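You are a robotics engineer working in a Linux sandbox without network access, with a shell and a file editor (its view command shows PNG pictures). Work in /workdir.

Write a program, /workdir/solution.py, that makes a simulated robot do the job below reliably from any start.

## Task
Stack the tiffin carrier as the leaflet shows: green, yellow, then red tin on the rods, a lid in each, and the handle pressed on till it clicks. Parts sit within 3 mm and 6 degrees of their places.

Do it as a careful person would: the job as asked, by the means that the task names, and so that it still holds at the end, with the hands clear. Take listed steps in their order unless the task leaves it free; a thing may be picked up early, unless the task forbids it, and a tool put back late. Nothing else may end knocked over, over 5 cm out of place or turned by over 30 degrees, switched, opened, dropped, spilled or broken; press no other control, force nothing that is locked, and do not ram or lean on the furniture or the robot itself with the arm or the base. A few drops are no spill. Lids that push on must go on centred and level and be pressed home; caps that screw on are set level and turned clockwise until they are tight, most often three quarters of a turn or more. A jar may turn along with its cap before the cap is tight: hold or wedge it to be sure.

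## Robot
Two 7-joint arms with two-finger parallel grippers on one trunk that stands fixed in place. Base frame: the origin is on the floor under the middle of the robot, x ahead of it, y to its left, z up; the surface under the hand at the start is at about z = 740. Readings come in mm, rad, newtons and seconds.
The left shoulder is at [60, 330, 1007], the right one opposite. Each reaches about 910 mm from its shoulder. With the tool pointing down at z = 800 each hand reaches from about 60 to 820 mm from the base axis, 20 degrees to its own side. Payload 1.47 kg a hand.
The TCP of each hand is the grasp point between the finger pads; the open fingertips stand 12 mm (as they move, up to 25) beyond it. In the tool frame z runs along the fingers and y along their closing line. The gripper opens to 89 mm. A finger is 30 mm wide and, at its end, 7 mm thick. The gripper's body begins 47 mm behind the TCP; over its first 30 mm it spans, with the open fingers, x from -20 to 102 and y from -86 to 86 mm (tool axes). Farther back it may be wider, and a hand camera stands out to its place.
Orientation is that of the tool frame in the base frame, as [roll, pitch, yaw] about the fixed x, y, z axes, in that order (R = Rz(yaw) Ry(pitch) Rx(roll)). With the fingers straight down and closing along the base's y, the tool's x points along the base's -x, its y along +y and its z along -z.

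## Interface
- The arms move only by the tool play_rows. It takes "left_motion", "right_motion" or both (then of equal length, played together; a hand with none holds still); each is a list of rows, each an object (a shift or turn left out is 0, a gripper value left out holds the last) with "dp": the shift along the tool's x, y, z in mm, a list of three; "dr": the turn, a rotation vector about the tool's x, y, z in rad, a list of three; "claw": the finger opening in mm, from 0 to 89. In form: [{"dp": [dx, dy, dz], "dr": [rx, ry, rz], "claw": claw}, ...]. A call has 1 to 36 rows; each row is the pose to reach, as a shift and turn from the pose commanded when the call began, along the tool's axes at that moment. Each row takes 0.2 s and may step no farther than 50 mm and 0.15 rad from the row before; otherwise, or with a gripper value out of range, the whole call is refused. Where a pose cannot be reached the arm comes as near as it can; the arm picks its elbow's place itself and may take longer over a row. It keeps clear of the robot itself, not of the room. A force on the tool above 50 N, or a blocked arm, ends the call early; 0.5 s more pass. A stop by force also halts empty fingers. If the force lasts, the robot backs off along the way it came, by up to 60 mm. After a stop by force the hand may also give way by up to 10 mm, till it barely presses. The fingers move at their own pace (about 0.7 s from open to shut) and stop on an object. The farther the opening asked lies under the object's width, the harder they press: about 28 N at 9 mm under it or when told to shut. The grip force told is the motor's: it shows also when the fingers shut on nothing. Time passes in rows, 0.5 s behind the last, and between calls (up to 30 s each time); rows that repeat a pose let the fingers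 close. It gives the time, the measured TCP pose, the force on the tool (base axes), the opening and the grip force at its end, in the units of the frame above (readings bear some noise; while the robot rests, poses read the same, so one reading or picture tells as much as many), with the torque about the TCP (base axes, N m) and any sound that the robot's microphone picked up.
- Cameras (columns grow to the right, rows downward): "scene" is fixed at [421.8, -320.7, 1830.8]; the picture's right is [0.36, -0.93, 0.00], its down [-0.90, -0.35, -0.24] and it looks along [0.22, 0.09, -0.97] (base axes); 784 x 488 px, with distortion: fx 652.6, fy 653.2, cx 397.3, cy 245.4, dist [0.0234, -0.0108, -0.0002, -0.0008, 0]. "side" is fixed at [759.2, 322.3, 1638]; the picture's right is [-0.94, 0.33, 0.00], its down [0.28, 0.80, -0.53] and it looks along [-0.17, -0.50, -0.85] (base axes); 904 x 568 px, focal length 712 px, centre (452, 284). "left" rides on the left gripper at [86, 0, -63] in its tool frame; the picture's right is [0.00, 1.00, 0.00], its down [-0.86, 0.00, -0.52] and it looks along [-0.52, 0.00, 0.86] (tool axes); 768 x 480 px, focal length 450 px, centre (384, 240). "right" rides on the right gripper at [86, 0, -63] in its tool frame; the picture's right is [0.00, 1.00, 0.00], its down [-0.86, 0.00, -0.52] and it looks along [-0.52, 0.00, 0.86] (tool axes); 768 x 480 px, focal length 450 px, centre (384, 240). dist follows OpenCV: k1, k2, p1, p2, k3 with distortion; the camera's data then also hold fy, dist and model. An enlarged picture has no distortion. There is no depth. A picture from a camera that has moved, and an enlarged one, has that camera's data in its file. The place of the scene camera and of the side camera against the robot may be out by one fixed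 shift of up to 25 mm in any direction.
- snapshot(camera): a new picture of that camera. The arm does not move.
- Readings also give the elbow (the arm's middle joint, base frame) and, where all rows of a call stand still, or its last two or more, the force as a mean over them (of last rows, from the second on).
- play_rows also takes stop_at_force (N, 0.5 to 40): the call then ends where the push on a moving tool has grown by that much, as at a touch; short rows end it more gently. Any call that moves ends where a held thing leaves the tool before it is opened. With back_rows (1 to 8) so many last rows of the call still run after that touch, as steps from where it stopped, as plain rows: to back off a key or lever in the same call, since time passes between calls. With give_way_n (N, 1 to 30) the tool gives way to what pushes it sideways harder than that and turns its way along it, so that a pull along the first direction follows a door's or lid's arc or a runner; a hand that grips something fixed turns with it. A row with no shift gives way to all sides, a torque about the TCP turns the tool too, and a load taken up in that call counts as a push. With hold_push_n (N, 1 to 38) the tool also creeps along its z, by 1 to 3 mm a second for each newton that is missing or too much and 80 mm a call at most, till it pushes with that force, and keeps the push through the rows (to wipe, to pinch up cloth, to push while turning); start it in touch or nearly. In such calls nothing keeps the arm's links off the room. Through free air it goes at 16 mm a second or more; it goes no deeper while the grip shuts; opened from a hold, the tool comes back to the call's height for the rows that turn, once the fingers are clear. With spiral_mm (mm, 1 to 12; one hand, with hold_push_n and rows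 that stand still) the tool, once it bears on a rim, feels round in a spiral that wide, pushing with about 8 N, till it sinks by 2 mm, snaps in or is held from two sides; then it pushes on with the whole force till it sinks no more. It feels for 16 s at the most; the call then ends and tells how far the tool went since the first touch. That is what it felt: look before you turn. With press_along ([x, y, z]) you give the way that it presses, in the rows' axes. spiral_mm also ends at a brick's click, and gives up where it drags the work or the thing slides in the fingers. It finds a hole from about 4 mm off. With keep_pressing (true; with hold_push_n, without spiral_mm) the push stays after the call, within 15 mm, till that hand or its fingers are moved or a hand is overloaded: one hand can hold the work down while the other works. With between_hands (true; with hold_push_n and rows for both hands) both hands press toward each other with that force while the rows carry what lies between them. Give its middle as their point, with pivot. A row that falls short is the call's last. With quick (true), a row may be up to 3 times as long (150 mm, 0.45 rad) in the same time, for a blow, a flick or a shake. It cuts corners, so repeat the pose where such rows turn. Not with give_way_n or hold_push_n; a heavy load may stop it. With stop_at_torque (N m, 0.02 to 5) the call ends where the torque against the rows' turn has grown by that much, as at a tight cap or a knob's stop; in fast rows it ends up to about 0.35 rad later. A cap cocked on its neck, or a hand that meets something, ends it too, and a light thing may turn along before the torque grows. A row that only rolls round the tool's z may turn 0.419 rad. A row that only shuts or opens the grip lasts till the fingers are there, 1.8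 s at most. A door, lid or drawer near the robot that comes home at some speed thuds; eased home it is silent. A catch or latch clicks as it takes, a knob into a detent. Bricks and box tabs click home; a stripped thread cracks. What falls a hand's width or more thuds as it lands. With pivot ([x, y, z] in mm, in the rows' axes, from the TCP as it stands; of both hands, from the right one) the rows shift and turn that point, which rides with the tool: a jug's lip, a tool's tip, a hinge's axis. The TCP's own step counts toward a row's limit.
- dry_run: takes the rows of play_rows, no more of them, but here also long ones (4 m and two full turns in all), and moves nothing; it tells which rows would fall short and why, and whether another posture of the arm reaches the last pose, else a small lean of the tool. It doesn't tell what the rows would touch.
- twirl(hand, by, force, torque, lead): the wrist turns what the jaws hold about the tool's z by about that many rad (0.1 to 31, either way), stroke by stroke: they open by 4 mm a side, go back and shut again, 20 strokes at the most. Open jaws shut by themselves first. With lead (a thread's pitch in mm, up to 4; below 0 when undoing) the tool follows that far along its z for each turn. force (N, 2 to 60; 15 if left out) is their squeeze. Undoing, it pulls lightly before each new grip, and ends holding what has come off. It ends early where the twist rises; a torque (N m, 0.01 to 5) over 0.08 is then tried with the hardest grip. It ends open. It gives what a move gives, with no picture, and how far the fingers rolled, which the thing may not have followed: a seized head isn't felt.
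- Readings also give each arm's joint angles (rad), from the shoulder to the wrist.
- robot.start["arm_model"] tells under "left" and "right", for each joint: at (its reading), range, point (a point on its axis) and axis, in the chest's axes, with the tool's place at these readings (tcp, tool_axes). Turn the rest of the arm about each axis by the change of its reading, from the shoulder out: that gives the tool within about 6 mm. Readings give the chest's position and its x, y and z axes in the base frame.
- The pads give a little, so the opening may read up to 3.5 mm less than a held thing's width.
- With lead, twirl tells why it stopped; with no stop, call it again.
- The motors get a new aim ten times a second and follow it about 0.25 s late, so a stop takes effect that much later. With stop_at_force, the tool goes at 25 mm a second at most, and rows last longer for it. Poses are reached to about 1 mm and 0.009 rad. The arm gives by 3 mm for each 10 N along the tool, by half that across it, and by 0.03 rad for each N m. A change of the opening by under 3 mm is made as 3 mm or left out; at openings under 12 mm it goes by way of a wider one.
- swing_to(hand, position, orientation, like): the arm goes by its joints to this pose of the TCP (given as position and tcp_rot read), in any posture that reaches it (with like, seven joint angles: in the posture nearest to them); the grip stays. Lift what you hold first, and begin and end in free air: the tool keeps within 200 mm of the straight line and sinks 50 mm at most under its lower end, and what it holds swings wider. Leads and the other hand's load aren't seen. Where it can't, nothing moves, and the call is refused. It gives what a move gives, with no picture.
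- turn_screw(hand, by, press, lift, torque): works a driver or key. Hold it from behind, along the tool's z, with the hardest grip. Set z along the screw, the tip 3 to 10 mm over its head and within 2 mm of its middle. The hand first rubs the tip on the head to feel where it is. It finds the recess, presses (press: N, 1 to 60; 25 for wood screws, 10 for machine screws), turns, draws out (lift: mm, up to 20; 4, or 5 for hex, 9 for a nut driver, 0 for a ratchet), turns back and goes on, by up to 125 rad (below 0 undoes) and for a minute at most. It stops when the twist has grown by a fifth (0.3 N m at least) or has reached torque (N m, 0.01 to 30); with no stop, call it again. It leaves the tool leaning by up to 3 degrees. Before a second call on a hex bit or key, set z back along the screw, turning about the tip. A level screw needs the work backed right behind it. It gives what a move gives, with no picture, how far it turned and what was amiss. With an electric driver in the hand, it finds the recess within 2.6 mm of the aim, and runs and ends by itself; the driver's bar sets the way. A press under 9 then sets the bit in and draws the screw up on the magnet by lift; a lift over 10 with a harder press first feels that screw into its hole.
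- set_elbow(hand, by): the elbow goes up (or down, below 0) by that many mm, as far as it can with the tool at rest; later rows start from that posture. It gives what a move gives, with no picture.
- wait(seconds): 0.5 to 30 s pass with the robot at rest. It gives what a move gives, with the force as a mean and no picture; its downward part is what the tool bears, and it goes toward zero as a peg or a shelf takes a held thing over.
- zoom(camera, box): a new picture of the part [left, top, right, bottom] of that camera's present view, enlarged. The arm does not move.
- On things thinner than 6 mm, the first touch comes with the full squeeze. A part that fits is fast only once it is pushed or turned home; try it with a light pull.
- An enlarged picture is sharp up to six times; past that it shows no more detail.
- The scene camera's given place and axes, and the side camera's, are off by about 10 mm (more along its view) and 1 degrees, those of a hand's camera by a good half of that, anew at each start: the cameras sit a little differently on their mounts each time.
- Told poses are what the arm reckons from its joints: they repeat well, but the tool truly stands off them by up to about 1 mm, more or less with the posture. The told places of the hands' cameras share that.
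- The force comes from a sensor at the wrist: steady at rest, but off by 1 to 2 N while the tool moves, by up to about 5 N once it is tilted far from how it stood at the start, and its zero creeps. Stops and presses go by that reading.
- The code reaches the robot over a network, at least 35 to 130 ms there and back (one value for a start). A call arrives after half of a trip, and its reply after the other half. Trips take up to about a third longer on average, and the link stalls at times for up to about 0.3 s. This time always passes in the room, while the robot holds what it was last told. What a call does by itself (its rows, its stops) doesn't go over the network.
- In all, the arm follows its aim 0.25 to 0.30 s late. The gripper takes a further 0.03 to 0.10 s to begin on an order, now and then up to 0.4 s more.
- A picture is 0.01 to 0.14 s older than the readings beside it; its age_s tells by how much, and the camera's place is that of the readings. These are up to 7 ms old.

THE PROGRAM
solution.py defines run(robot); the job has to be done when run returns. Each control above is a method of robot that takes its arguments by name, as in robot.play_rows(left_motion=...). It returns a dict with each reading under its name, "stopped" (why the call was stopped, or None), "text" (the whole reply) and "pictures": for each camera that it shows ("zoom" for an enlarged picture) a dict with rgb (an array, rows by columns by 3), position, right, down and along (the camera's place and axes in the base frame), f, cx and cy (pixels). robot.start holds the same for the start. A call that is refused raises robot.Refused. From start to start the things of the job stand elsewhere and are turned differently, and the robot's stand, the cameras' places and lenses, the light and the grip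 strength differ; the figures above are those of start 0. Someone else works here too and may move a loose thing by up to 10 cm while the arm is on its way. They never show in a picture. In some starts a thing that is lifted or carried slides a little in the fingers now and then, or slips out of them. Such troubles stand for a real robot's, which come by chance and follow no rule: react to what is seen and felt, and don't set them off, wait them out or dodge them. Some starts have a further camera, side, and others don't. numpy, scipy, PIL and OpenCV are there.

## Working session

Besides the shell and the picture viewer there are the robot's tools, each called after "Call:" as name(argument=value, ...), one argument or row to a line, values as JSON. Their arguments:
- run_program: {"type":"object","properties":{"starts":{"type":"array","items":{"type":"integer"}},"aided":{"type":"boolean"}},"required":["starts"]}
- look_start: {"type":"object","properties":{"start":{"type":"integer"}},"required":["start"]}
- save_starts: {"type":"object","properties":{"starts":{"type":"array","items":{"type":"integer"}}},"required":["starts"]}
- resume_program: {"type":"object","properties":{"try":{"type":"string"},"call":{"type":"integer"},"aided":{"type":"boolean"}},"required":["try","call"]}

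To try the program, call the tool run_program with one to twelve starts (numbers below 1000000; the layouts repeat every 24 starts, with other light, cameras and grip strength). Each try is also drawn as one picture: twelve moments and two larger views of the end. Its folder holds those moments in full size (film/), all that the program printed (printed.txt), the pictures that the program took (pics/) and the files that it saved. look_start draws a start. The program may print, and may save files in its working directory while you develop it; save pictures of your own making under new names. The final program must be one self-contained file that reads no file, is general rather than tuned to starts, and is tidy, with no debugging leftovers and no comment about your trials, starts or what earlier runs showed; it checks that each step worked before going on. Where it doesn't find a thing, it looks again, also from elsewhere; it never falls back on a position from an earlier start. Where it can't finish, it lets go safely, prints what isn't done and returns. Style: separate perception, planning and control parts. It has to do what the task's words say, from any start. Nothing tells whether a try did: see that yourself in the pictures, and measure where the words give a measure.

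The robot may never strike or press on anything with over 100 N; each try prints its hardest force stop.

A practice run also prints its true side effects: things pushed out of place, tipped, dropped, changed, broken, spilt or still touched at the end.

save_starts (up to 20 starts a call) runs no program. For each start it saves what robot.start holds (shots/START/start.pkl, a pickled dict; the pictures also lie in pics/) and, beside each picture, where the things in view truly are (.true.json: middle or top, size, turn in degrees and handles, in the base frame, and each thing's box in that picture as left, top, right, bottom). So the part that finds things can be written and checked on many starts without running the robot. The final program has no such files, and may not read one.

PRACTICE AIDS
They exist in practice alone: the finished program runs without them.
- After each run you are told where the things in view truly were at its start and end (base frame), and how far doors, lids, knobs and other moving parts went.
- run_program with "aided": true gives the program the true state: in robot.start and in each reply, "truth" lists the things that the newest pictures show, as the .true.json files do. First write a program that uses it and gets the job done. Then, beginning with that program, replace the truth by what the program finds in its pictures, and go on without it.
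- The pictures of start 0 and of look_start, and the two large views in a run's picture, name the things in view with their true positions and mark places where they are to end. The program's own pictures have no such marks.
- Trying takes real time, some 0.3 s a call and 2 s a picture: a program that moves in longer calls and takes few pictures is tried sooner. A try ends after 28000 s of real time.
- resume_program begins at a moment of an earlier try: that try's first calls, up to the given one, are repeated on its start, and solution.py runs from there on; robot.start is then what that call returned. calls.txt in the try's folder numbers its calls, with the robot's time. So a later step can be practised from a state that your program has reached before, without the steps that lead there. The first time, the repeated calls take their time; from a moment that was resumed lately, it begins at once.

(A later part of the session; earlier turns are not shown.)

```bash
cd /workdir; sed -n 1,620p solution.py
```

```text
"""Stacks a tiffin carrier: green, yellow and red tin on the rods, a lid in each, then the handle.

Lengths are in mm, angles in rad and forces in N. A pose is a 4 x 4 matrix, in the base frame
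unless it says otherwise. Heights count from the floor and levels from the table. The parts are:

  geometry    poses and vectors
  shapes      models of the carrier's parts and of the gripper, and the leaflet's steps
  perception  finds and measures parts by fitting their edges to the hand cameras' pictures
  planning    chooses arms, grasps, goals and routes; it moves nothing
  control     moves the hands: to look, to take, to place and to press
  job         goes through the steps, checks each one and tries again after a setback
"""
import itertools
from collections import Counter, deque
from contextlib import suppress
from copy import copy
from dataclasses import dataclass
from functools import lru_cache

import cv2
import numpy as np
from scipy.ndimage import map_coordinates, maximum_filter
from scipy.sparse.csgraph import dijkstra
from scipy.spatial.transform import Rotation

# ========================================================================================= geometry

X, Y, Z = np.eye(3)
ORIGIN = np.zeros(3)
DEGREE = np.pi / 180
MM_AND_DEGREES = np.array([1, 1, 1, DEGREE, DEGREE, DEGREE])
HALF_TURNS = (0.0, np.pi)
DOWN = np.diag([1.0, -1.0, -1.0])


def turn(vector):
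    """The rotation matrix of a rotation vector."""
    return cv2.Rodrigues(np.asarray(vector, float))[0]


def turn_vector(matrix):
    return Rotation.from_matrix(matrix[:3, :3]).as_rotvec()


def make_pose(position=ORIGIN, rotation=(X, Y, Z)):
    pose = np.eye(4)
    pose[:3, :3], pose[:3, 3] = rotation, position
    return pose


def inverse(pose):
    return make_pose(-pose[:3, :3].T @ pose[:3, 3], pose[:3, :3].T)


def apply(pose, points):
    return np.asarray(points, float) @ pose[:3, :3].T + pose[:3, 3]


def shifted(pose, shift):
    return make_pose(pose[:3, 3] + shift, pose[:3, :3])


def at_height(pose, height):
    return shifted(pose, Z * (height - pose[2, 3]))


def nudged(pose, step):
    """The pose after a shift (step[:3]) and a turn about its own origin (step[3:])."""
    return make_pose(pose[:3, 3] + step[:3], turn(step[3:]) @ pose[:3, :3])


def turned_about(pose, point, vector):
    return make_pose(point, turn(vector)) @ shifted(pose, -point)


def difference(pose, other):
    """The step that nudges other into pose."""
    return np.r_[pose[:3, 3] - other[:3, 3], turn_vector(pose[:3, :3] @ other[:3, :3].T)]


def length(vector):
    return np.linalg.norm(vector, axis=-1)


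def unit(vector):
    return vector / np.maximum(length(vector), 1e-9)[..., None]


def apart(pose, other):
    """How far two poses are from each other as seen from above."""
    return length(pose[:2, 3] - other[:2, 3])


def unlikeness(pose, other):
    """How far two poses are from each other, with a degree counted like a millimetre."""
    return length(difference(pose, other) / MM_AND_DEGREES)


def wrap(angle):
    return (angle + np.pi) % (2 * np.pi) - np.pi


def bearing(vector):
    return np.arctan2(vector[1], vector[0])


def heading(angle):
    return np.array([np.cos(angle), np.sin(angle), 0.0])


def tool_pose(position, yaw, lean=(0.0, 0.0)):
    """A tool that points down with its x along yaw, and then leans about the base's x and y."""
    return make_pose(position, turn([*lean, 0.0]) @ turn(Z * yaw) @ DOWN)


def yaw_and_lean(tool):
    """The inverse of tool_pose."""
    axis = np.array([tool[1, 2], -tool[0, 2], 0.0])
    lean = unit(axis) * np.arctan2(length(axis), -tool[2, 2])
    return bearing(turn(-lean) @ tool[:3, 0]), lean[:2]


def straightened(tool):
    """The tool without its lean."""
    return tool_pose(tool[:3, 3], yaw_and_lean(tool)[0])


# =========================================================================================== shapes
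# Each part has its origin under its middle, its z up and its x along the line through the rods.

TABLE = 740.0
ROD_X, ROD_HEIGHT, BASE_RADIUS, BASE_HEIGHT = 63.6, 174.0, 55.3, 5.0
RADIUS, TIN_HEIGHT, TIER, EAR_LOW, EAR_HIGH = 52.0, 48.2, 50.0, 29.8, 37.0
LID_HEIGHT, LID_PLUG, LID_FLOOR, KNOB_HEIGHT, KNOB_RADIUS = 16.8, 15.0, 2.0, 14.5, 9.0
GRIP_HEIGHT, GRIP_RADIUS, BAR_HALF_WIDTH, LYING_ROLL = 40.0, 7.7, 11.7, 96 * DEGREE
PAD_HALF_WIDTH, FINGERTIP, FINGER_LINK, WIDEST_GAP = 16.0, 25.0, 55.0, 89.0
UPSIDE_DOWN = make_pose(Z * LID_HEIGHT, DOWN)  # of a lid
SHARP, FAINT = 1.0, 0.3  # how much an edge counts in a picture


def line(start, end, weight, count):
    """Samples of a straight edge: rows of point, direction and weight."""
    start, end = np.array(start, float), np.array(end, float)
    points = start + (end - start) * ((np.arange(count) + 0.5) / count)[:, None]
    return np.c_[points, np.tile(unit(end - start), (count, 1)), np.full(count, weight)]


def ring(centre, radius, weight, count, plane=(X, Y)):
    """Samples of a round edge."""
    angles = ((np.arange(count) + 0.5) * 2 * np.pi / count)[:, None]
    out = np.cos(angles) * plane[0] + np.sin(angles) * plane[1]
    forward = np.cos(angles) * plane[1] - np.sin(angles) * plane[0]
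    return np.c_[np.array(centre) + radius * out, forward, np.full(count, weight)]


class Tube:
    """A cylinder from start to end, hollow where it has a bore."""

    def __init__(self, start, end, radius, bore=0.0):
        self.start, self.end = np.array(start, float), np.array(end, float)
        self.radius, self.bore = radius, bore
        self.axis, self.height = unit(self.end - self.start), length(self.end - self.start)

    def hides(self, points, rays):
        """Which of the rays that leave the points run through this solid."""
        skin = 0.2
        along, speed = (points - self.start) @ self.axis, rays @ self.axis + 1e-9
        ends = np.array([skin - along, self.height - skin - along]) / speed
        offset = points - self.start - along[:, None] * self.axis
        drift = rays - speed[:, None] * self.axis
        square = (drift * drift).sum(1) + 1e-12
        middle = -(offset * drift).sum(1) / square
        miss = (offset * offset).sum(1) - middle ** 2 * square

        def inside(radius):
            half = np.sqrt(np.maximum(radius ** 2 - miss, 0) / square)
            enter = np.maximum(np.maximum(ends.min(0), middle - half), 0)
            return np.maximum(np.minimum(ends.max(0), middle + half) - enter, 0)

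        return inside(self.radius - skin) - (inside(self.bore + skin) if self.bore else 0) > 0.01

    def distance(self, points):
        along = (points - self.start) @ self.axis
        out = length(points - self.start - along[:, None] * self.axis)
        return np.hypot(np.maximum(np.maximum(out - self.radius, self.bore - out), 0),
                        np.maximum(np.maximum(-along, along - self.height), 0))

    def moved(self, pose):
        return Tube(*apply(pose, [self.start, self.end]), self.radius, self.bore)

    def outline(self, eye, weight, count):
        """Samples of the two straight edges that an eye sees along the sides."""
        side = eye - self.start - ((eye - self.start) @ self.axis) * self.axis
        angle = np.arccos(min(self.radius / max(length(side), 1e-6), 1.0))
        offsets = [self.radius * turn(self.axis * way) @ unit(side) for way in (angle, -angle)]
        return np.vstack([line(self.start + off, self.end + off, weight, count) for off in offsets])


class Block:
    """A box between two opposite corners."""

    def __init__(self, corner, opposite):
        self.low, self.high = np.minimum(corner, opposite), np.maximum(corner, opposite)

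    def hides(self, points, rays):
        skin = 0.2
        planes = np.array([self.low + skin - points, self.high - skin - points]) / (rays + 1e-9)
        return planes.max(0).min(1) > np.maximum(planes.min(0).max(1), 0)

    def distance(self, points):
        return length(np.maximum(np.maximum(self.low - points, points - self.high), 0))

    def moved(self, pose):
        return Block(*apply(pose, [self.low, self.high]))


class Shape:
    """A thing in its own frame: its solids, its edges, and the tubes whose outline shows."""

    def __init__(self, solids, edges=(), outlines=()):
        self.solids, self.outlines = list(solids), list(outlines)
        self.edges = np.vstack([np.empty((0, 7)), *edges])
        sides = [tube.outline(1000 * (X + Y), *how) for tube, *how in self.outlines]
        self.points = np.vstack([self.edges, *sides])[:, :3]

    def __add__(self, other):
        return Shape(self.solids + other.solids, [self.edges, other.edges],
                     self.outlines + other.outlines)

    def moved(self, pose):
        """The shape at a pose that is hardly turned."""
        edges = np.c_[apply(pose, self.edges[:, :3]), self.edges[:, 3:]]
        return Shape([solid.moved(pose) for solid in self.solids], [edges],
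                     [(tube.moved(pose), *how) for tube, *how in self.outlines])

    def hides(self, points, eye):
        rays, hidden = unit(eye - points), np.zeros(len(points), bool)
        for solid in self.solids:
            hidden |= solid.hides(points, rays)
        return hidden

    def edges_seen_from(self, eye):
        edges = np.vstack([self.edges] + [tube.outline(eye, *how) for tube, *how in self.outlines])
        return edges[~self.hides(edges[:, :3], eye)]

    def distance(self, points):
        return min(solid.distance(points).min(initial=np.inf) for solid in self.solids)


def upright_tube(x, low, high, radius, bore=0.0):
    return Tube((x, 0, low), (x, 0, high), radius, bore)


def tin_shape():
    bore, ear, hole = 49.8, 8.85, 4.0
    wall = upright_tube(0, 2.3, TIN_HEIGHT, RADIUS, bore)
    solids = [wall, upright_tube(0, 0, 3, bore + 0.5)]
    edges = [ring(wall.start, RADIUS, FAINT, 48), ring(wall.end, RADIUS, SHARP, 60),
             ring(wall.end, bore, SHARP, 60)]
    for x in (-ROD_X, ROD_X):
        eye = upright_tube(x, EAR_LOW, EAR_HIGH, ear, hole)
        solids += [eye, Block((0.82 * x, -4, eye.start[2]), (0.89 * x, 4, eye.end[2] + 0.3))]
        edges += [ring(eye.end, ear, SHARP, 24), ring(eye.end, hole, SHARP, 16),
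                  ring(eye.start, ear, FAINT, 24)]
    return Shape(solids, edges, [(wall, FAINT, 10)])


def lid_shape():
    plug, bore, underside = 48.3, 45.9, 44.8
    knob = upright_tube(0, LID_FLOOR, KNOB_HEIGHT, KNOB_RADIUS)
    wall = upright_tube(0, LID_FLOOR, LID_HEIGHT, plug, bore)
    flange = upright_tube(0, LID_PLUG, LID_HEIGHT, RADIUS, bore)
    solids = [knob, wall, flange, upright_tube(0, 0, LID_FLOOR, bore + 1)]
    edges = [ring(flange.end, RADIUS, SHARP, 60), ring(flange.end, bore, SHARP, 60),
             ring(flange.start, RADIUS, FAINT, 48), ring(wall.start, plug, FAINT, 48),
             ring(knob.start, KNOB_RADIUS, SHARP, 30), ring(knob.end, KNOB_RADIUS, SHARP, 30),
             ring(ORIGIN, underside, SHARP, 48)]
    return Shape(solids, edges, [(knob, SHARP, 6)])


def frame_shape():
    tab_x, tab_y, top = 71.5, 10.6, BASE_HEIGHT
    solids = [upright_tube(0, 0, top, BASE_RADIUS), Block((-tab_x, -tab_y, 0), (tab_x, tab_y, top))]
    edges = [ring(Z * top, BASE_RADIUS, SHARP, 60), ring(ORIGIN, BASE_RADIUS, FAINT, 60)]
    outlines = []
    for end in (-1, 1):
        rod = upright_tube(end * ROD_X, top, ROD_HEIGHT - 3, 2.9)
        solids.append(rod)
        outlines.append((rod, FAINT, 36))
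        edges += [ring(rod.end, rod.radius, SHARP, 20),
                  line((end * tab_x, -tab_y, top), (end * tab_x, tab_y, top), SHARP, 8)]
        edges += [line((end * BASE_RADIUS, y, top), (end * tab_x, y, top), SHARP, 6)
                  for y in (-tab_y, tab_y)]
    return Shape(solids, edges, outlines)


def handle_shape():
    bar_x, bar_y, bar_z = 56.4, BAR_HALF_WIDTH, 5.0
    grip = Tube((-30, 0, GRIP_HEIGHT), (30, 0, GRIP_HEIGHT), GRIP_RADIUS)
    solids = [grip, Block((-bar_x, -bar_y, 0), (bar_x, bar_y, bar_z))]
    edges, outlines = [], [(grip, SHARP, 16)]
    for end in (-1, 1):
        bush = upright_tube(end * ROD_X, 0, 12, 9.0, 3.4)
        post = upright_tube(end * 42.4, bar_z, 30, 2.8)
        solids += [bush, post, Tube((end * 30, 0, GRIP_HEIGHT), (end * 42, 0, 38), 2.8)]
        outlines += [(bush, FAINT, 5), (post, SHARP, 6)]
        edges += [ring((end * 30, 0, GRIP_HEIGHT), GRIP_RADIUS, SHARP, 12, (Y, Z)),
                  ring(bush.start, bush.radius, FAINT, 20), ring(bush.end, bush.radius, SHARP, 20),
                  ring(bush.end, bush.bore, SHARP, 12)]
        edges += [line((-bar_x, end * bar_y, z), (bar_x, end * bar_y, z), SHARP, 16)
                  for z in (0, bar_z)]
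    return Shape(solids, edges, outlines)


def fingertip_depth(gap):
    """How far the fingertips, which swing on links, stand beyond the TCP."""
    return FINGERTIP - FINGER_LINK + np.sqrt(FINGER_LINK ** 2 - (gap / 2 - 9) ** 2)


def fingers_shape(gap, margin=0.0):
    """Plate, rib and root of both fingers."""
    tip, inner = fingertip_depth(gap), gap / 2
    sections = ((PAD_HALF_WIDTH, 7, tip), (8, 14, tip - 9), (14, 26, tip - 41))
    return Shape(Block((-half_width - margin, side * (inner - margin), -47),
                       (half_width + margin, side * (inner + thickness + margin), front + margin))
                 for side in (-1, 1) for half_width, thickness, front in sections)


def finger_edges(gap):
    """The edges of pads, plates and ribs that a hand's own camera sees of its fingers.

    Their ends count along the tool's x, outward from the pad and back from the fingertip.
    """
    edges = [((11.6, 0.15, 0.9), (-14.4, 0.15, 0.9), 14), ((-15.2, 0.15, 2), (-15.2, 0.15, 18), 12),
             ((15.6, 2.7, 2.3), (15.6, 6.3, 2.3), 6), ((15.6, 7, 3), (15.6, 7, 11), 10),
             ((7.2, 11, 11), (7.2, 13.5, 11), 5), ((7.2, 14.1, 12), (7.2, 14.1, 28), 12)]
    corner = np.array([0, gap / 2, -fingertip_depth(gap)])
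    return Shape([], [line(*((corner + ends) * [1, side, -1]), SHARP, count)
                      for *ends, count in edges for side in (-1, 1)])


@lru_cache(maxsize=None)
def gripper_shape(gap):
    """Fingers, knuckles, housing, connector box, camera, its stalk and the last link."""
    knuckles = 52 + gap / 2
    return fingers_shape(gap) + Shape([
        Block((-14, -knuckles, -80), (14, knuckles, -28)), Block((-30, -53, -150), (30, 53, -47)),
        Block((-56, -16, -122), (-30, 16, -80)), Block((72, -13, -102), (108, 13, -60)),
        Block((30, -7, -128), (80, 7, -88)), upright_tube(0, -150, -75, 38),
        upright_tube(0, -295, -150, 48)])


@dataclass
class Step:
    """A step of the leaflet: the part, and its levels as it engages and as it sits."""

    name: str
    entry: float
    seat: float


def leaflet_steps():
    for tier, colour in enumerate(("green", "yellow", "red")):
        foot = BASE_HEIGHT + tier * TIER
        yield Step(f"{colour} tin", ROD_HEIGHT - EAR_LOW, foot)
        yield Step("lid", foot + TIN_HEIGHT, foot + TIN_HEIGHT - LID_PLUG)
    yield Step("handle", ROD_HEIGHT, BASE_HEIGHT + 3 * TIER + 1.5)


STEPS = list(leaflet_steps())
SHAPES = {"tin": tin_shape(), "lid": lid_shape(), "handle": handle_shape(), "frame": frame_shape()}


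# ======================================================================================= perception

POOR_MATCH, FAIR_MATCH, GOOD_MATCH, SURE_MATCH = 0.45, 0.55, 0.6, 0.68
DIRECTIONS = 8  # of edges in a picture
HUES = {"green": -155 * DEGREE, "yellow": -65 * DEGREE, "red": 0.0}
MAP_CORNER, MAP_SIZE, MAP_STEP = np.array([180.0, -850.0]), (600, 960), 1.5


@dataclass
class Part:
    """A shape at a pose; match is the share of its edges that the last picture bore out."""

    name: str
    shape: Shape
    pose: np.ndarray
    match: float = 0.0

    @property
    def kind(self):
        return self.name.split()[-1]

    @property
    def points(self):
        return apply(self.pose, self.shape.points)

    @property
    def middle(self):
        return self.points.mean(0)

    @property
    def upright(self):
        return self.pose[2, 2] > 0.7

    @property
    def upturned(self):
        return self.kind == "lid" and not self.upright

    def at(self, pose, match=0.0):
        return Part(self.name, self.shape, pose, match)

    def hides(self, points, eye):
        own = inverse(self.pose)
        return self.shape.hides(apply(own, points), apply(own, eye))


class View:
    """A picture of a hand camera.

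    The mount is the camera's true pose in its told frame; masks are parts that are in the way.
    """

    def __init__(self, picture, mount=None, masks=()):
        axes = np.array([picture["right"], picture["down"], picture["along"]]).T
        told = make_pose(picture["position"], Rotation.from_matrix(axes).as_matrix())
        self.camera = told if mount is None else told @ mount
        self.eye, self.masks = self.camera[:3, 3], masks
        self.focal, self.centre = picture["f"], np.array([picture["cx"], picture["cy"]]) - 0.5
        self.raw = picture["rgb"].astype(np.float32)
        gain = 120 / max(float(np.median(self.raw)), 1)
        self.rgb = gain * self.raw
        red, green, blue = cv2.split(max(gain, 1) * self.raw)
        self.channels = cv2.merge([
            cv2.GaussianBlur(0.3 * red + 0.59 * green + 0.11 * blue, (0, 0), 0.7),
            cv2.GaussianBlur(1.2 * (red - green), (0, 0), 1.0),
            cv2.GaussianBlur((red + green) / 2 - blue, (0, 0), 1.0)])
        self.slopes, self.edge_maps = slopes_of(self.channels), {}

    def project(self, points):
        seen = apply(inverse(self.camera), points)
        return seen[:, :2] / np.maximum(seen[:, 2:], 1) * self.focal + self.centre

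    def shows(self, points, others=()):
        """Which points are in the picture, and behind neither the fingers nor the other parts."""
        pixels = self.project(points)
        shown = np.all((pixels > 3) & (pixels < np.array(self.rgb.shape[1::-1]) - 4), axis=1)
        for other in (*self.masks, *others):
            shown &= ~other.hides(points, self.eye)
        return shown

    def colours(self, points):
        columns, rows = np.round(self.project(points)).astype(int).T
        return self.rgb[rows, columns]

    def from_above(self, image, height):
        """The image as it falls on the level plane at this height; columns run along x."""
        lens = np.array([[self.focal, 0, self.centre[0]], [0, self.focal, self.centre[1]], Z])
        plane = np.c_[X * MAP_STEP, Y * MAP_STEP, np.r_[MAP_CORNER, height] - self.eye]
        return cv2.warpPerspective(image, lens @ self.camera[:3, :3].T @ plane, MAP_SIZE,
                                   flags=cv2.INTER_LINEAR | cv2.WARP_INVERSE_MAP,
                                   borderMode=cv2.BORDER_REPLICATE)

    def edge_map(self, spread):
        """How near each pixel is to an edge, within spread px, in one layer for each direction."""
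        if spread not in self.edge_maps:
            ridges = cv2.Canny(*((16 * slope).astype(np.int16) for slope in self.slopes), 20, 20)
            grain = grain_of(self.slopes) * (ridges > 0)
            layers = [np.clip(3 * (grain * np.exp(-2j * np.pi * layer / DIRECTIONS)).real
                              - 1.8 * abs(grain), 0, 1) for layer in range(DIRECTIONS)]
            layers = cv2.GaussianBlur(np.dstack(layers).astype(np.float32), (0, 0), spread)
            self.edge_maps[spread] = np.minimum(2.5 * spread * layers, 1)
        return self.edge_maps[spread]

    def normals(self, points, directions):
        """Unit vectors in the picture, across the edges that run through these points."""
        along = unit(self.project(points + 0.1 * directions) - self.project(points))
        return along[:, ::-1] * [1, -1]

    def nearest_edges(self, points, directions, spread):
        """Looks across each edge sample for a like edge in the picture, within about spread px.

        Gives each sample's normal in the picture, how far along it the edge is, and a weight.
        """
        pixels, normals = self.project(points), self.normals(points, directions)
        step = max(0.5, spread / 8)
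        offsets = steps_within(2.5 * spread + 1, step)
        grid = (pixels[:, None] + offsets[:, None] * normals[:, None]).astype(np.float32)
        right, down = (cv2.remap(slope, grid, None, cv2.INTER_CUBIC) for slope in self.slopes)
        across = length(right * normals[:, None, :1] + down * normals[:, None, 1:])
        along = length(right * normals[:, None, 1:] - down * normals[:, None, :1])[:, 1:-1]
        before, here, after = across[:, :-2], across[:, 1:-1], across[:, 2:]
        peak = (here > before) & (here >= after) & (here > 1.5 * along)
        bend = np.minimum(before - 2 * here + after, -1e-6)
        where = offsets[1:-1] + step * np.where(peak, 0.5 * (before - after) / bend, 0)
        votes = peak * here ** 2 / (here ** 2 + 16) * np.exp(-0.5 * (where / spread) ** 2)
        total = votes.sum(1)
        return normals, (votes * where).sum(1) / (total + 1e-9), 1.3 * total / (total + 0.3)


class Glare:
    """The patches of a view that are burnt out to white, which hide edges like a part does."""

    def __init__(self, view):
        self.view, self.darkest = view, cv2.erode(view.raw.min(2), np.ones((5, 5)))

    def hides(self, points, _eye):
        return map_coordinates(self.darkest, self.view.project(points).T[::-1], order=0) > 247


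def slopes_of(image):
    return [cv2.Scharr(image, -1, dx, 1 - dx, scale=1 / 32) for dx in (1, 0)]


def grain_of(slopes):
    """Edges as complex numbers: twice the normal's angle, and a strength from 0 to 1."""
    grain = ((slopes[0] + 1j * slopes[1]) ** 2).sum(2)
    return grain / (abs(grain) + 20)


def visible_edges(view, part, others):
    """Points, directions and weights of the part's edge samples that the view shows."""
    edges = part.shape.edges_seen_from(apply(inverse(part.pose), view.eye))
    edges = edges[view.shows(apply(part.pose, edges[:, :3]), others)]
    return apply(part.pose, edges[:, :3]), edges[:, 3:6] @ part.pose[:3, :3].T, edges[:, 6]


def doubt(sideways, height, tilt, yaw):
    """How far off a pose may be, from mm and degrees, for each figure of a step."""
    return MM_AND_DEGREES * [sideways, sideways, height, tilt, tilt, yaw]


def steps_within(limit, step):
    return step * np.arange(-int(limit / step), int(limit / step) + 1)


def search(view, part, leeway, others=()):
    """The best of all distances, yaws and sideways shifts within twice the leeway."""
    points, directions, weights = visible_edges(view, part, others)
    if not len(points):
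        return part
    ray = points.mean(0) - view.eye
    scale = view.focal / (ray @ view.camera[:3, 2])
    spread = int(np.clip(round(0.8 * scale), 2, 4))
    edge_map, reach = view.edge_map(spread), steps_within(2 * leeway[0] * scale, spread)
    shifts = np.array(list(itertools.product(reach, reach)))
    angle_step, best = spread / scale / RADIUS, (-np.inf, None)
    for depth, yaw in itertools.product(steps_within(2 * leeway[2], angle_step * length(ray)),
                                        steps_within(2 * leeway[5], angle_step)):
        pose = nudged(part.pose, np.r_[unit(ray) * depth, Z * yaw])
        change = pose @ inverse(part.pose)
        moved = apply(change, points)
        layer = np.round(bearing(view.normals(moved, directions @ change[:3, :3].T).T)
                         * DIRECTIONS / np.pi).astype(int) % DIRECTIONS
        columns, rows = (np.round(view.project(moved)).astype(int) + shifts[:, None]).T
        index = np.ravel_multi_index((rows, columns, layer[:, None]), edge_map.shape, mode="clip")
        scores = weights @ edge_map.take(index) / weights.sum()
        if scores.max() > best[0]:
            shift = view.camera[:3, :2] @ shifts[scores.argmax()] / scale
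            best = scores.max(), shifted(pose, shift)
    return part.at(best[1])


def fit(view, part, leeway, others=(), pivot=None):
    """The part moved till its edges lie on the picture's.

    It keeps within about the leeway, which counts along and about the axes of the pivot. Its
    match is 0 where too little of it shows.
    """
    found = search(view, part, leeway if pivot is None else doubt(3, 3, 0, 1.5), others)
    pivot = make_pose(part.pose[:3, 3]) if pivot is None else pivot
    lever, stiffness = inverse(pivot) @ part.pose, (1.5 / leeway) ** 2
    step = difference(inverse(pivot) @ found.pose @ inverse(lever), np.eye(4))
    for spread in (1.4, 1.2, 1.0, 0.8, 0.6, 0.5, 0.4, 0.35, 0.35):
        points, directions, weights = visible_edges(view, found, others)
        if weights.sum() < 25:
            return part.at(part.pose)
        seen = apply(inverse(view.camera), points)
        scale = view.focal / seen[:, 2:]
        normals, offsets, trust = view.nearest_edges(points, directions,
                                                     max(spread * np.median(scale), 0.8))
        pull = np.c_[normals, -(normals * seen[:, :2]).sum(1) / seen[:, 2]] * scale
        pull = pull @ view.camera[:3, :3].T @ pivot[:3, :3]
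        rates = np.c_[pull, np.cross(apply(inverse(pivot), points) - step[:3], pull)]
        weighted = rates.T * weights * trust
        step += np.linalg.solve(weighted @ rates + np.diag(stiffness),
                                weighted @ offsets - stiffness * step)
        found = part.at(pivot @ nudged(np.eye(4), step) @ lever,
                        (trust * weights ** 2).sum() / ((weights ** 2).sum() + 5))
    return found


def measure_mount(picture, tool, gap):
    """The camera's mount as the fingers in its picture show it, or None if they don't."""
    view, fingers = View(picture), Part("fingers", finger_edges(gap), tool)
    for sideways, angle in ((8, 0.01), (8, 0.01), (3, 0.4), (1, 0.4)):
        fingers = fit(view, fingers, doubt(sideways, 2 * sideways, angle, angle))
    if fingers.match < 0.8:
        return None
    return inverse(view.camera) @ tool @ inverse(fingers.pose) @ view.camera


def measure_part(view, part, others):
    """The part, whose pose is roughly known, as a close view shows it."""
    return fit(view, part, doubt(3, 2, 0.8, 0.1 if part.kind == "lid" else 1), others)


def peaks(response, least, most):
    """Rows and columns of the highest local maxima of a map."""
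    rows, columns = np.nonzero((response == maximum_filter(response, 21)) & (response > least))
    return sorted(zip(rows, columns), key=lambda peak: -response[peak])[:most]


def map_point(row, column, height):
    return np.r_[MAP_CORNER + MAP_STEP * np.array([column, row]), height]


def kernel_grid(radius):
    """The map's points around its origin, as complex numbers."""
```

```bash
cd /workdir; sed -n 620,1200p solution.py
```

```text
    """The map's points around its origin, as complex numbers."""
    steps = steps_within(radius, MAP_STEP)
    return steps + 1j * steps[:, None]


def round_guesses(view, kind, floor):
    """Where level circles show that could be the top edges of a tin, a lid or the frame's base."""
    radii, height = {"tin": ([51], TIN_HEIGHT), "lid": ([46, 52], LID_HEIGHT),
                     "frame": ([BASE_RADIUS], BASE_HEIGHT)}[kind]
    grain = grain_of(slopes_of(view.from_above(view.channels, floor + height)))
    grid = kernel_grid(max(radii) + 6)
    band = sum(np.exp(-0.5 * ((abs(grid) - radius) / 2) ** 2) for radius in radii)
    kernel = band / band.sum() * np.exp(2j * np.angle(grid))
    response = cv2.filter2D(grain.real, -1, kernel.real) + cv2.filter2D(grain.imag, -1, kernel.imag)
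    guesses = [Part(kind, SHAPES[kind], make_pose(map_point(*peak, floor)))
               for peak in peaks(response, 0.18, 7)]
    guesses = [search(view, guess, doubt(4, 7, 0, 0)) for guess in guesses
               if view.shows(guess.points).mean() > 0.4]
    return [search(view, guess, doubt(1, 0, 0, 0 if kind == "lid" else 45)) for guess in guesses]


def handle_guesses(view, floor):
    """Handles, upright and lying on either side, wherever a dark bar like the grip shows."""
    warmth = view.from_above(2 * view.rgb[:, :, 0] - view.rgb[:, :, 2], floor + GRIP_HEIGHT / 2)
    warmth = np.log(np.clip(warmth, 60, 140))
    yaws, responses = np.arange(0, 180, 10) * DEGREE, []
    for yaw in yaws:
        grid = kernel_grid(46) * np.exp(-1j * yaw)
        bar = (abs(grid.real) < 30) & (abs(grid.imag) < GRIP_RADIUS)
        around = (abs(grid.real) < 42) & (abs(grid.imag) < 2 * GRIP_RADIUS) & ~bar
        responses.append(cv2.filter2D(warmth, -1, around / around.sum() - bar / bar.sum()))
    responses, guesses = np.array(responses), []
    for row, column in peaks(responses.max(0), 0.2, 12):
        spot = map_point(row, column, floor + GRIP_HEIGHT / 2)
        if not view.shows(spot[None])[0]:
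            continue
        ray, yaw = spot - view.eye, yaws[responses[:, row, column].argmax()]
        for roll in (0, LYING_ROLL, -LYING_ROLL):
            height = floor + (GRIP_RADIUS if roll else GRIP_HEIGHT)
            grip = view.eye + ray * (height - view.eye[2]) / ray[2]
            pose = make_pose(grip, turn(Z * yaw) @ turn(X * roll)) @ make_pose(-Z * GRIP_HEIGHT)
            guesses.append(Part("handle", SHAPES["handle"], pose))
    return guesses[:9]


def guesses_of(view, kind, floor):
    return handle_guesses(view, floor) if kind == "handle" else round_guesses(view, kind, floor)


def colours_on(view, part, height, *radii):
    """The colours that show along level circles round the part's axis; grey if none does."""
    circles = np.vstack([ring(Z * height, radius, 0, 60)[:, :3] for radius in radii])
    points = apply(part.pose, circles)
    colours = view.colours(points[view.shows(points, [part])])
    return colours if len(colours) else np.full((1, 3), 120.0)


def shows_knob(view, lid):
    """Whether the lid's middle is darker than the rest, which tells it from an empty tin."""
    knob = np.median(colours_on(view, lid, KNOB_HEIGHT, 3, 6))
    return knob < 0.85 * np.median(colours_on(view, lid, LID_FLOOR, 20, 30, 40))


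def name_of(view, part):
    """The part's kind and, of a tin, the colour of its rim, with its bare floor taken for grey."""
    if part.kind != "tin":
        return part.kind

    def tints(height, *radii):
        colours = np.log(colours_on(view, part, height, *radii) + 10)
        return colours[:, ::2] - colours[:, 1:2]

    rim = tints(TIN_HEIGHT, 50.7, 51.1) - np.median(tints(3, 10, 30, 45), axis=0)
    hue = bearing(rim[length(rim) >= np.median(length(rim))].mean(0))
    return min(HUES, key=lambda colour: abs(wrap(hue - HUES[colour]))) + " tin"


def find_parts(view):
    """The parts that rest flat on the table."""
    fits = [fit(view, guess, doubt(4, 7, 1.5, 4) if kind == "handle" else doubt(2, 4, 1.5, 1))
            for kind in SHAPES for guess in guesses_of(view, kind, TABLE)]
    parts = []
    for part in sorted(fits, key=lambda part: -part.match):
        if (part.match > GOOD_MATCH and view.shows(part.points).mean() > 0.6
                and all(apart(part.pose, other.pose) > 50 for other in parts)):
            parts.append(Part(name_of(view, part), part.shape, part.pose, part.match))
    return parts


def find_askew(view, name, floors, known):
    """A part of this name that lies at a tilt on one of these floors and isn't known, or None."""
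    kind = name.split()[-1]
    leeway = doubt(3, 7, 5, 0.1 if kind == "lid" else 4)

    def best_new(guesses):
        fits = [fit(view, guess, leeway) for guess in guesses]
        return [part for part in sorted(fits, key=lambda part: -part.match)
                if all(length(part.middle - old.middle) > 25 for old in known if old.kind == kind)]

    level = best_new(guess for floor in floors for guess in guesses_of(view, kind, floor))[:3]
    tilts = [ORIGIN] + [tilt * DEGREE * heading(way * DEGREE)
                        for tilt in (12, 26) for way in range(0, 360, 45)]
    for part in best_new(part.at(turned_about(part.pose, part.middle, tilt))
                         for part in level for tilt in tilts):
        if part.match > SURE_MATCH and name_of(view, part) == name:
            return Part(name, part.shape, part.pose, part.match)
    return None


def find_tumbled_lid(view, stack, known):
    """A lid that leans on the stack or lies upside down, clear of the known parts, or None."""
    leaning = Part("lid", SHAPES["lid"], make_pose((82, 0, 30), turn(Y * 40 * DEGREE)))
    around = [stack.pose @ make_pose(rotation=turn(Z * way * DEGREE)) for way in range(0, 360, 15)]
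    lids = [fit(view, leaning.at(pose @ leaning.pose), doubt(6, 5, 6, 0.1), known)
            for pose in around]
    lids += [fit(view, guess.at(on_table(guess.pose) @ UPSIDE_DOWN), doubt(6, 2, 0.5, 0.1), known)
             for guess in round_guesses(view, "lid", TABLE)]
    lids = [lid for lid in lids
            if lid.match > SURE_MATCH and view.shows(lid.points, known).mean() > 0.5
            and all(apart(lid.pose, old.pose) > RADIUS for old in known)]
    return max(lids, key=lambda lid: lid.match, default=None)


def stack_of(stacked, pose):
    """The frame as one part with those stacked on it, whose poses are in the frame's axes."""
    shape = sum((part.shape.moved(part.pose) for part in stacked), SHAPES["frame"])
    return Part("frame", shape, pose)


def flanks_of(stack):
    """The stack with only the edges that show its yaw: those of the rods and of what is on them."""
    edges = stack.shape.edges[length(stack.shape.edges[:, :2]) > BASE_RADIUS + 1]
    return Part("frame", Shape(stack.shape.solids, [edges], SHAPES["frame"].outlines), stack.pose)


def on_table(pose):
    """The level pose on the table that is nearest to this one."""
    return make_pose(np.r_[pose[:2, 3], TABLE], turn(Z * bearing(pose[:3, 0])))


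def stack_guesses(view, last, stackings):
    """Poses for a frame that bears one of these stackings: its last one, then the best in view."""
    yield on_table(last)
    fits = []
    for stacked in stackings:
        rounds = [(part.kind, part.pose[2, 3]) for part in stacked if part.kind != "handle"]
        kind, level = rounds[-1] if rounds else ("frame", 0)
        for guess in round_guesses(view, kind, TABLE + level):
            for yaw in np.arange(0, 180, 30) * DEGREE:
                stack = stack_of(stacked, on_table(make_pose(guess.pose[:3, 3], turn(Z * yaw))))
                fits.append(fit(view, search(view, stack, doubt(3, 0, 0, 8)), doubt(3, 1, 0.4, 2)))
    if fits:
        yield on_table(max(fits, key=lambda part: part.match).pose)


def measure_stack(view, pose, stacked):
    """The stack near this pose and what is on it, or None unless the top part shows in its place.

    Tins have play on the rods and lids in the tins, so frame and top part are each measured alone.
    The frame's own match is what shows that a tin or the handle is on both rods.
    """
    whole = fit(view, stack_of(stacked, pose), doubt(3, 1, 0.4, 2))
    if whole.match < GOOD_MATCH:
        return None
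    if not stacked:
        return whole, []
    play = doubt(0.6, 0.1, 0.05, 1)
    if fit(view, flanks_of(whole), play).match < POOR_MATCH:
        return None
    frame = fit(view, stack_of([], whole.pose), play, [whole])
    if stacked[-1].kind != "lid" and frame.match < FAIR_MATCH:
        return None
    top, under = stacked[-1].at(frame.pose @ stacked[-1].pose), [stack_of(stacked[:-1], frame.pose)]
    yaw = 0.01 if top.kind == "lid" else 1
    seen = fit(view, top, doubt(2, 2, 2, yaw), under)
    off = difference(seen.pose, top.pose) / MM_AND_DEGREES
    if seen.match < GOOD_MATCH or length(off[:2]) > 3 or abs(off[2]) > 5 or length(off[3:]) > 4:
        return None
    if top.kind == "lid" and not shows_knob(view, seen):
        return None
    seen = fit(view, top, doubt(2, 0.01, 0.01, yaw), under)
    stacked = [*stacked[:-1], seen.at(inverse(frame.pose) @ seen.pose)]
    return stack_of(stacked, frame.pose), stacked


class Scene:
    """What is known of the table."""

    def __init__(self):
        self.loose = []  # the parts that aren't stacked yet
        self.stacked = []  # the parts on the frame, in its axes, from the bottom up
        self.stack = None  # the frame with those parts, as one part
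        self.last_seen = None  # where the part was that last dropped out of the loose ones
        self.tried = []  # the tool poses at which a hand has gone for a part

    @property
    def steps(self):
        """How many of the leaflet's steps are done."""
        return len(self.stacked)

    def next_place(self):
        """Where the next part is to sit, in the frame's axes: on the rods or, a lid, in its tin."""
        step = STEPS[self.steps]
        centre = self.stacked[-1].pose[:2, 3] if step.name == "lid" else (0, 0)
        return make_pose((*centre, step.seat))

    def named(self, name):
        return [part for part in self.loose if part.name == name]

    def others(self, part=None):
        return [other for other in (*self.loose, self.stack) if other and other is not part]

    def forget(self, part):
        self.loose = [other for other in self.loose if other is not part]
        self.last_seen = part.middle

    def without(self, part):
        scene = copy(self)
        scene.forget(part)
        return scene

    def lacks(self, name):
        return len(self.named(name)) < [step.name for step in STEPS[self.steps:]].count(name)

    def complete(self):
        return self.stack and not any(self.lacks(step.name) for step in STEPS)

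    def at_stack(self, part):
        """Whether a loose part lies on the stack or against it."""
        return apart(part.pose, self.stack.pose) < 2 * RADIUS

    def in_stack(self, part):
        """Whether what was taken for a loose part is a piece of the stack."""
        top = TABLE + STEPS[self.steps - 1].seat + 8 if self.steps else -np.inf
        return self.stack and apart(part.pose, self.stack.pose) < 50 and part.pose[2, 3] < top

    def note_parts(self, view):
        """Takes in the parts that the view shows, and drops those that it shows to be gone."""
        found = [part for part in find_parts(view) if not self.in_stack(part)]
        frames = [part for part in found if part.kind == "frame"]
        if frames and not self.stack:
            self.stack = frames[0]
        found = [part for part in found if part.kind != "frame"]
        self.loose = found + [old for old in self.loose
                              if all(apart(old.pose, new.pose) > 50 for new in found)
                              and view.shows(old.points, self.others(old)).mean() < 0.9]
        return found + self.note_fallen(view)

    def note_fallen(self, view):
        """Takes in the next part if it went missing and shows askew or upside down."""
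        step = STEPS[min(self.steps, len(STEPS) - 1)]
        if self.last_seen is None or not self.lacks(step.name):
            return []
        floors = TABLE + np.array([8, 40, step.entry if step.name == "lid" else step.seat])
        known = self.loose + [part.at(self.stack.pose @ part.pose) for part in self.stacked]
        fallen = find_askew(view, step.name, floors, known)
        if not fallen and step.name == "lid":
            fallen = find_tumbled_lid(view, self.stack, self.others())
        if not fallen:
            return []
        self.loose.append(fallen)
        return [fallen]

    def note_stack(self, view):
        """Measures the stack, and counts the next step if it shows as done. Tells if it is seen."""
        centred = [top.at(make_pose(Z * top.pose[2, 3])) for top in self.stacked[-1:]]
        added = [Part(step.name, SHAPES[step.name.split()[-1]], self.next_place())
                 for step in STEPS[self.steps:self.steps + 1]]
        before, after = self.stacked[:-1] + centred, self.stacked + added
        if self.confirm(view, on_table(self.stack.pose), after):
            return True
        self.note_fallen(view)
        if any(map(self.at_stack, self.loose)):
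            seen = fit(view, self.stack, doubt(8, 1, 0.4, 4), self.loose)
            self.stack = seen if seen.match > GOOD_MATCH else self.stack
            return True
        return any(self.confirm(view, pose, stacked)
                   for pose in stack_guesses(view, self.stack.pose, (after, before))
                   for stacked in (after, before))

    def confirm(self, view, pose, stacked):
        """Takes in a stack of these parts near this pose, if the view shows one."""
        seen = measure_stack(view, pose, stacked)
        if seen:
            self.stack, self.stacked = seen
            self.loose = [part for part in self.loose if not self.in_stack(part)]
        return bool(seen)


# ========================================================================================= planning

TRAVEL_HEIGHT = TABLE + ROD_HEIGHT + 50  # an empty hand passes over everything here
CARRY_LEVEL, PASS_LEVEL = 62.0, ROD_HEIGHT + 18  # a held part passes over loose parts, and rods
APPROACH, LIFT = 35.0, 45.0  # the straight stretches into a grasp and out of a part's place
LEAST_ROOM, GOOD_ROOM = 2.5, 12.0  # between the arm and other things
PART_BERTH, STACK_BERTH = 130.0, 165.0  # that a carried part gives others, middle to middle
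TIPPING_ROLL = 22 * DEGREE  # a handle that is let go at this roll tips upright
CHORD_LEAN, TURN_OVER = 57 * DEGREE, 107 * DEGREE  # how an upturned lid is taken, and then turned
DETOUR_COST, REPEAT_COST = 3.5, 1.0
FAIR_MARGIN = 1.0  # a plan that costs only this much more than the cheapest grasp will do
LEANS = np.array([0, 6, -6, 12, -12, 20, -20, 28, 36]) * DEGREE
SPOTS = np.array([(x, y, TABLE) for x in range(380, 760, 45) for y in range(-590, 420, 45)], float)


class Trouble(Exception):
    """A step can't be done, or didn't go as planned."""


class Arm:
    """What one arm can reach."""

    LEAST_REACH, REACH = 160.0, 641.0  # from shoulder to wrist
    WRIST_BEHIND, WRIST_ASIDE, MOST_TWIST = 247.0, 76.0, 125 * DEGREE
    CAMERA = np.array([86.0, 0.0, -63.0])

    def __init__(self, side):
        self.side, self.sign = side, 1 if side == "left" else -1
        self.shoulder = np.array([60.0, 330.0 * self.sign, 1007.0])
        self.ready = tool_pose((540, 330 * self.sign, 1020), 0.0)
        self.park = tool_pose((300, 370 * self.sign, 1020), 0.0)

    def outward(self, pose):
        """The bearing from the shoulder."""
        return bearing(pose[:3, 3] - self.shoulder)

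    def twist(self, tool):
        """How far the last joint is from the middle of its range, with the elbow up."""
        return wrap(yaw_and_lean(tool)[0] - self.outward(tool))

    def elbow_swing(self, tool, elbow):
        """How far the elbow is beside the upright plane through shoulder and tool."""
        return abs((elbow - self.shoulder) @ heading(self.outward(tool) + np.pi / 2))

    def heel(self, tool):
        """The rear end of the hand."""
        return apply(tool, -Z * self.WRIST_BEHIND)

    def wrist(self, tool, origin):
        """The middle of the wrist's cross joint, for a forearm that comes from this origin."""
        axis, toward = tool[:3, 2], origin - self.heel(tool)
        return self.heel(tool) + self.WRIST_ASIDE * unit(toward - (toward @ axis) * axis)

    def reaches(self, tool):
        return length(self.wrist(tool, self.shoulder) - self.shoulder) < self.REACH

    def faces(self, point, across=110):
        """Whether a point is on this arm's side of the table, or not far across."""
        return self.sign * point[1] > -across

    def covers(self, point):
        """Whether a point is in the zone where this arm works at ease."""
        return self.faces(point) and 320 < length(point[:2] - self.shoulder[:2]) < 660

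    def keeps_off_other_arm(self, tool):
        return (self.faces(tool[:3, 3], across=140) and self.faces(self.wrist(tool, self.shoulder))
                and length(self.heel(tool)[:2] - self.shoulder[:2] * [1, -1]) > 260)

    def strain(self, tool):
        """A cost for working at this pose; infinite if the arm can't."""
        stretch = length(self.wrist(tool, self.shoulder) - self.shoulder)
        if not (self.LEAST_REACH < stretch < self.REACH and self.keeps_off_other_arm(tool)):
            return np.inf
        twist = abs(self.twist(tool)) / self.MOST_TWIST
        return twist ** 2 if twist < 1 else np.inf

    def clearance(self, tool, gap, points):
        """The least distance from the points to gripper, wrist and forearm, be it low or steep."""
        links = []
        for origin in (self.shoulder, self.shoulder + 500 * Z):
            wrist = self.wrist(tool, origin)
            right = unit(np.cross(origin - wrist, tool[:3, 2]))
            links += [Tube(wrist - 55 * right, wrist + 105 * right, 52),
                      Tube(wrist + 70 * right, origin, 45)]
        return min(gripper_shape(gap).distance(apply(inverse(tool), points)),
                   Shape(links).distance(points))

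    def state(self, tool, twist=None):
        """Position, yaw and lean; between two such states the wrist never winds up."""
        yaw, lean = yaw_and_lean(tool)
        middle = self.outward(tool) + (twist or 0.0)
        return np.r_[tool[:3, 3], middle + wrap(yaw - middle), lean]

    def leaning_out(self, tool, angle):
        """The tool after its fingers have been pointed away from the shoulder by this angle."""
        return nudged(tool, np.r_[0, 0, 0, angle * heading(self.outward(tool) - np.pi / 2)])

    def turned_away(self, tool):
        """The tool after its heel has been swung a little away from the other arm."""
        return nudged(tool, np.r_[0, 0, 0, 20 * DEGREE * np.cross(self.sign * Y, tool[:3, 2])])

    def within_reach(self, tool):
        """The tool at the same place, leaning out as much as it takes to get there."""
        for angle in np.arange(0, 45, 3) * DEGREE:
            if self.reaches(self.leaning_out(tool, angle)):
                return self.leaning_out(tool, angle)
        raise Trouble(f"a place is out of the {self.side} arm's reach")

    def viewpoint(self, target, height, twist=0.0, lean=0.0, slant=0.22):
        """A tool at this height whose camera sees the target, at this slant to the fingers."""
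        level = tool_pose(target, self.outward(make_pose(target)) + twist)
        for angle in np.arange(lean, 61 * DEGREE, 5 * DEGREE):
            tool = self.leaning_out(level, angle) @ make_pose(-self.CAMERA)
            sight = tool[:3, :3] @ (Z - slant * X)
            tool = shifted(tool, sight * (height - tool[2, 3]) / sight[2])
            if self.reaches(tool):
                return tool
        raise Trouble(f"a place is out of the {self.side} camera's sight")


def between(start, end, shares):
    """Tool poses at these shares of the way from one state to another."""
    states = start + (end - start) * np.array(shares)[:, None]
    return [tool_pose(state[:3], state[3], state[4:]) for state in states]


@dataclass
class Grasp:
    """The tool's pose in a part's frame, and the fingers' gap on the part and off it.

    With a floor gap, the fingertips feel for the floor under them and grip that far off it.
    """

    pose: np.ndarray
    width: float
    opening: float
    cost: float
    floor_gap: float = 0.0


@dataclass
class Hold:
    """How a kind of part can be held, and how it may shift in the fingers.

    The leeway counts in the tool's axes, about the point of the part's axis at this height.
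    """

    grasps: list
    height: float
    leeway: np.ndarray


@dataclass
class Transfer:
    """An arm's taking a part by a grasp to a goal, which is on the stack or on the table."""

    arm: Arm
    grasp: Grasp
    goal: np.ndarray
    cost: float
    stacks: bool


def pinch(point, yaw, lean, overlap, aside=0.0):
    """The tool with the point between its pads and their lowest corner this far below it."""
    inset = (overlap - (PAD_HALF_WIDTH - abs(aside)) * abs(np.sin(lean))) / np.cos(lean)
    return (tool_pose(point, yaw, lean * heading(yaw - np.pi / 2)[:2])
            @ make_pose((aside, 0, inset - FINGERTIP)))


def tin_grasps():
    """By the wall, about midway between the ears."""
    offsets = np.array([0, 15, -15, 30, -30, 45, -45]) * DEGREE
    for offset, side, flip, lean in itertools.product(offsets, HALF_TURNS, HALF_TURNS, LEANS):
        rim = 49.5 * heading(offset + side + np.pi / 2) + Z * TIN_HEIGHT
        tool = pinch(rim, offset + side + flip, lean, 21)
        yield Grasp(tool, 5.0, 22, 2 * abs(offset) + 5 * abs(lean))


def lid_grasps():
    """By the knob."""
    for yaw, lean in itertools.product(np.arange(0, 360, 30) * DEGREE, LEANS):
        tool = pinch(Z * 9, yaw, lean, 5.5, min(40 * lean, 10))
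        yield Grasp(tool, 17.8, 32, 5 * abs(lean), floor_gap=2.4)


def upturned_lid_grasps():
    """By its wall, which is wider than the fingers open: they slide on as far as they will go."""
    opened = make_pose(Z * (FINGERTIP - fingertip_depth(WIDEST_GAP)))
    for yaw in np.arange(0, 360, 15) * DEGREE:
        tool = pinch(Z * LID_PLUG - 6 * heading(yaw), yaw, CHORD_LEAN, 7, 8) @ opened
        yield Grasp(UPSIDE_DOWN @ tool, WIDEST_GAP - 2, WIDEST_GAP, 0.0)


def handle_grasps():
    """By the grip: from its top, or from either side for when it lies."""
    rolls = np.array([0, 8, 16, 25, 35, 82, 90, 96, 104, 110]) * DEGREE
    rolls, leans = np.unique([rolls, -rolls]), np.unique([LEANS, -LEANS])
    for x, roll, flip, lean in itertools.product((0, 20, -20), rolls, HALF_TURNS, leans):
        grip, cost = make_pose((x, 0, GRIP_HEIGHT), turn(X * roll)), 5 * abs(lean) + abs(x) / 20
        if abs(roll) < np.pi / 4:
            yield Grasp(grip @ pinch(ORIGIN, flip, lean, 16), 15.9, 24, cost + 4 * abs(roll))
        else:
            yield Grasp(grip @ pinch(ORIGIN, flip, lean, GRIP_RADIUS - 1.5), 15.9, 24,
                        cost + 4 * abs(abs(roll) - np.pi / 2), floor_gap=1.0)


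HOLDS = {
    "tin": Hold(list(tin_grasps()), 38, MM_AND_DEGREES * [0.7, 0.5, 4, 2, 3, 3]),
    "lid": Hold(list(lid_grasps()), 9, MM_AND_DEGREES * [3, 1, 3, 3, 3, 0.1]),
    "handle": Hold(list(handle_grasps()), 40, MM_AND_DEGREES * [3, 0.5, 3, 4, 3, 0.5]),
}


def lies_flat(tool):
    return tool[2, 2] > -0.7


def backed_off(tool, distance):
    """The tool moved off what is between its fingers: up along their pads or, if flat, level."""
    if lies_flat(tool):
        return shifted(tool, -1.6 * distance * unit(tool[:3, 2] * (X + Y)))
    return shifted(tool, distance * unit(Z - tool[2, 1] * tool[:3, 1]))


def crowding(arm, tool, gap, obstacles):
    """A cost for the things that the hand passes closely on its way down to this pose."""
    points = np.vstack([obstacle.points for obstacle in obstacles])
    points = points[(points[:, 2] > TABLE + 60) | (length(points[:, :2] - tool[:2, 3]) < 150)]
    least, near = arm.clearance(tool, gap, points), backed_off(tool, APPROACH)
    for height in np.linspace(near[2, 3], max(near[2, 3], TRAVEL_HEIGHT), 4):
        least = min(least, arm.clearance(arm.within_reach(at_height(near, height)), gap, points))
        if least < LEAST_ROOM:
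            return np.inf
    return 0.3 * max(GOOD_ROOM - least, 0)


def overhang(tool, part):
    """A cost for camera or knuckles sticking out behind a part toward the leaning leaflet."""
    bulges = apply(tool, [(108, 13, -60), (108, -13, -60), (0, 68, -35), (0, -68, -35)])
    farthest = (bulges[:, 0] - 0.55 * (bulges[:, 2] - TABLE)).max()
    return 0.1 * max(farthest - max(part.points[:, 0].max(), SPOTS[:, 0].max() + RADIUS), 0)


def pick_options(arm, part, scene):
    """The grasps by which this arm can take the part from above, each with what it costs.

    A pose that was tried before costs more, so that a failure isn't repeated for long.
    """
    steep = [grasp for grasp in HOLDS[part.kind].grasps if (part.pose @ grasp.pose)[2, 2] < -0.75]
    options = []
    for grasp in upturned_lid_grasps() if part.upturned else steep:
        tool = part.pose @ grasp.pose
        cost = grasp.cost + arm.strain(backed_off(tool, APPROACH))
        if cost < np.inf:
            cost += crowding(arm, tool, grasp.opening, scene.others()) + overhang(tool, part)
        if cost < np.inf:
            repeats = sum(unlikeness(tool, tried) < 30 for tried in scene.tried)
            options.append((cost + REPEAT_COST * repeats, grasp))
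    return options


def best_transfer(arm, options, goals, obstacles, stacks=False):
    """The transfer by the cheapest pair of grasp and goal, or None."""
    height = TABLE + (PASS_LEVEL if stacks else CARRY_LEVEL)
    pairs = [(cost + arm.strain(at_height(goal, height) @ grasp.pose), grasp, goal)
             for cost, grasp in options for goal in goals if (goal @ grasp.pose)[2, 2] < -0.31]
    least, best = np.inf, None
    for cost, grasp, goal in sorted(pairs, key=lambda pair: pair[0]):
        if cost >= least:
            break
        cost += crowding(arm, goal @ grasp.pose, grasp.opening, obstacles)
        if cost < least:
            least, best = cost, Transfer(arm, grasp, goal, cost, stacks)
    return best


def plan_stacking(arm, part, scene):
    """A transfer that takes the part straight to its place on the stack, or None."""
    seat = scene.stack.pose @ scene.next_place()
    yaws = np.arange(0, 360, 15) * DEGREE if part.kind == "lid" else HALF_TURNS
    goals = [seat @ make_pose(rotation=turn(Z * yaw)) for yaw in yaws]
    options = pick_options(arm, part, scene)
    return best_transfer(arm, options, goals, scene.others(), stacks=True)


def free_spots(arm, taker, part, scene):
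    """Spots on the table for both arms, the roomy ones near the part first."""

    def awkwardness(spot):
        room = min(length(spot[:2] - other.middle[:2]) - 50 * (other is scene.stack)
                   for other in scene.others())
```

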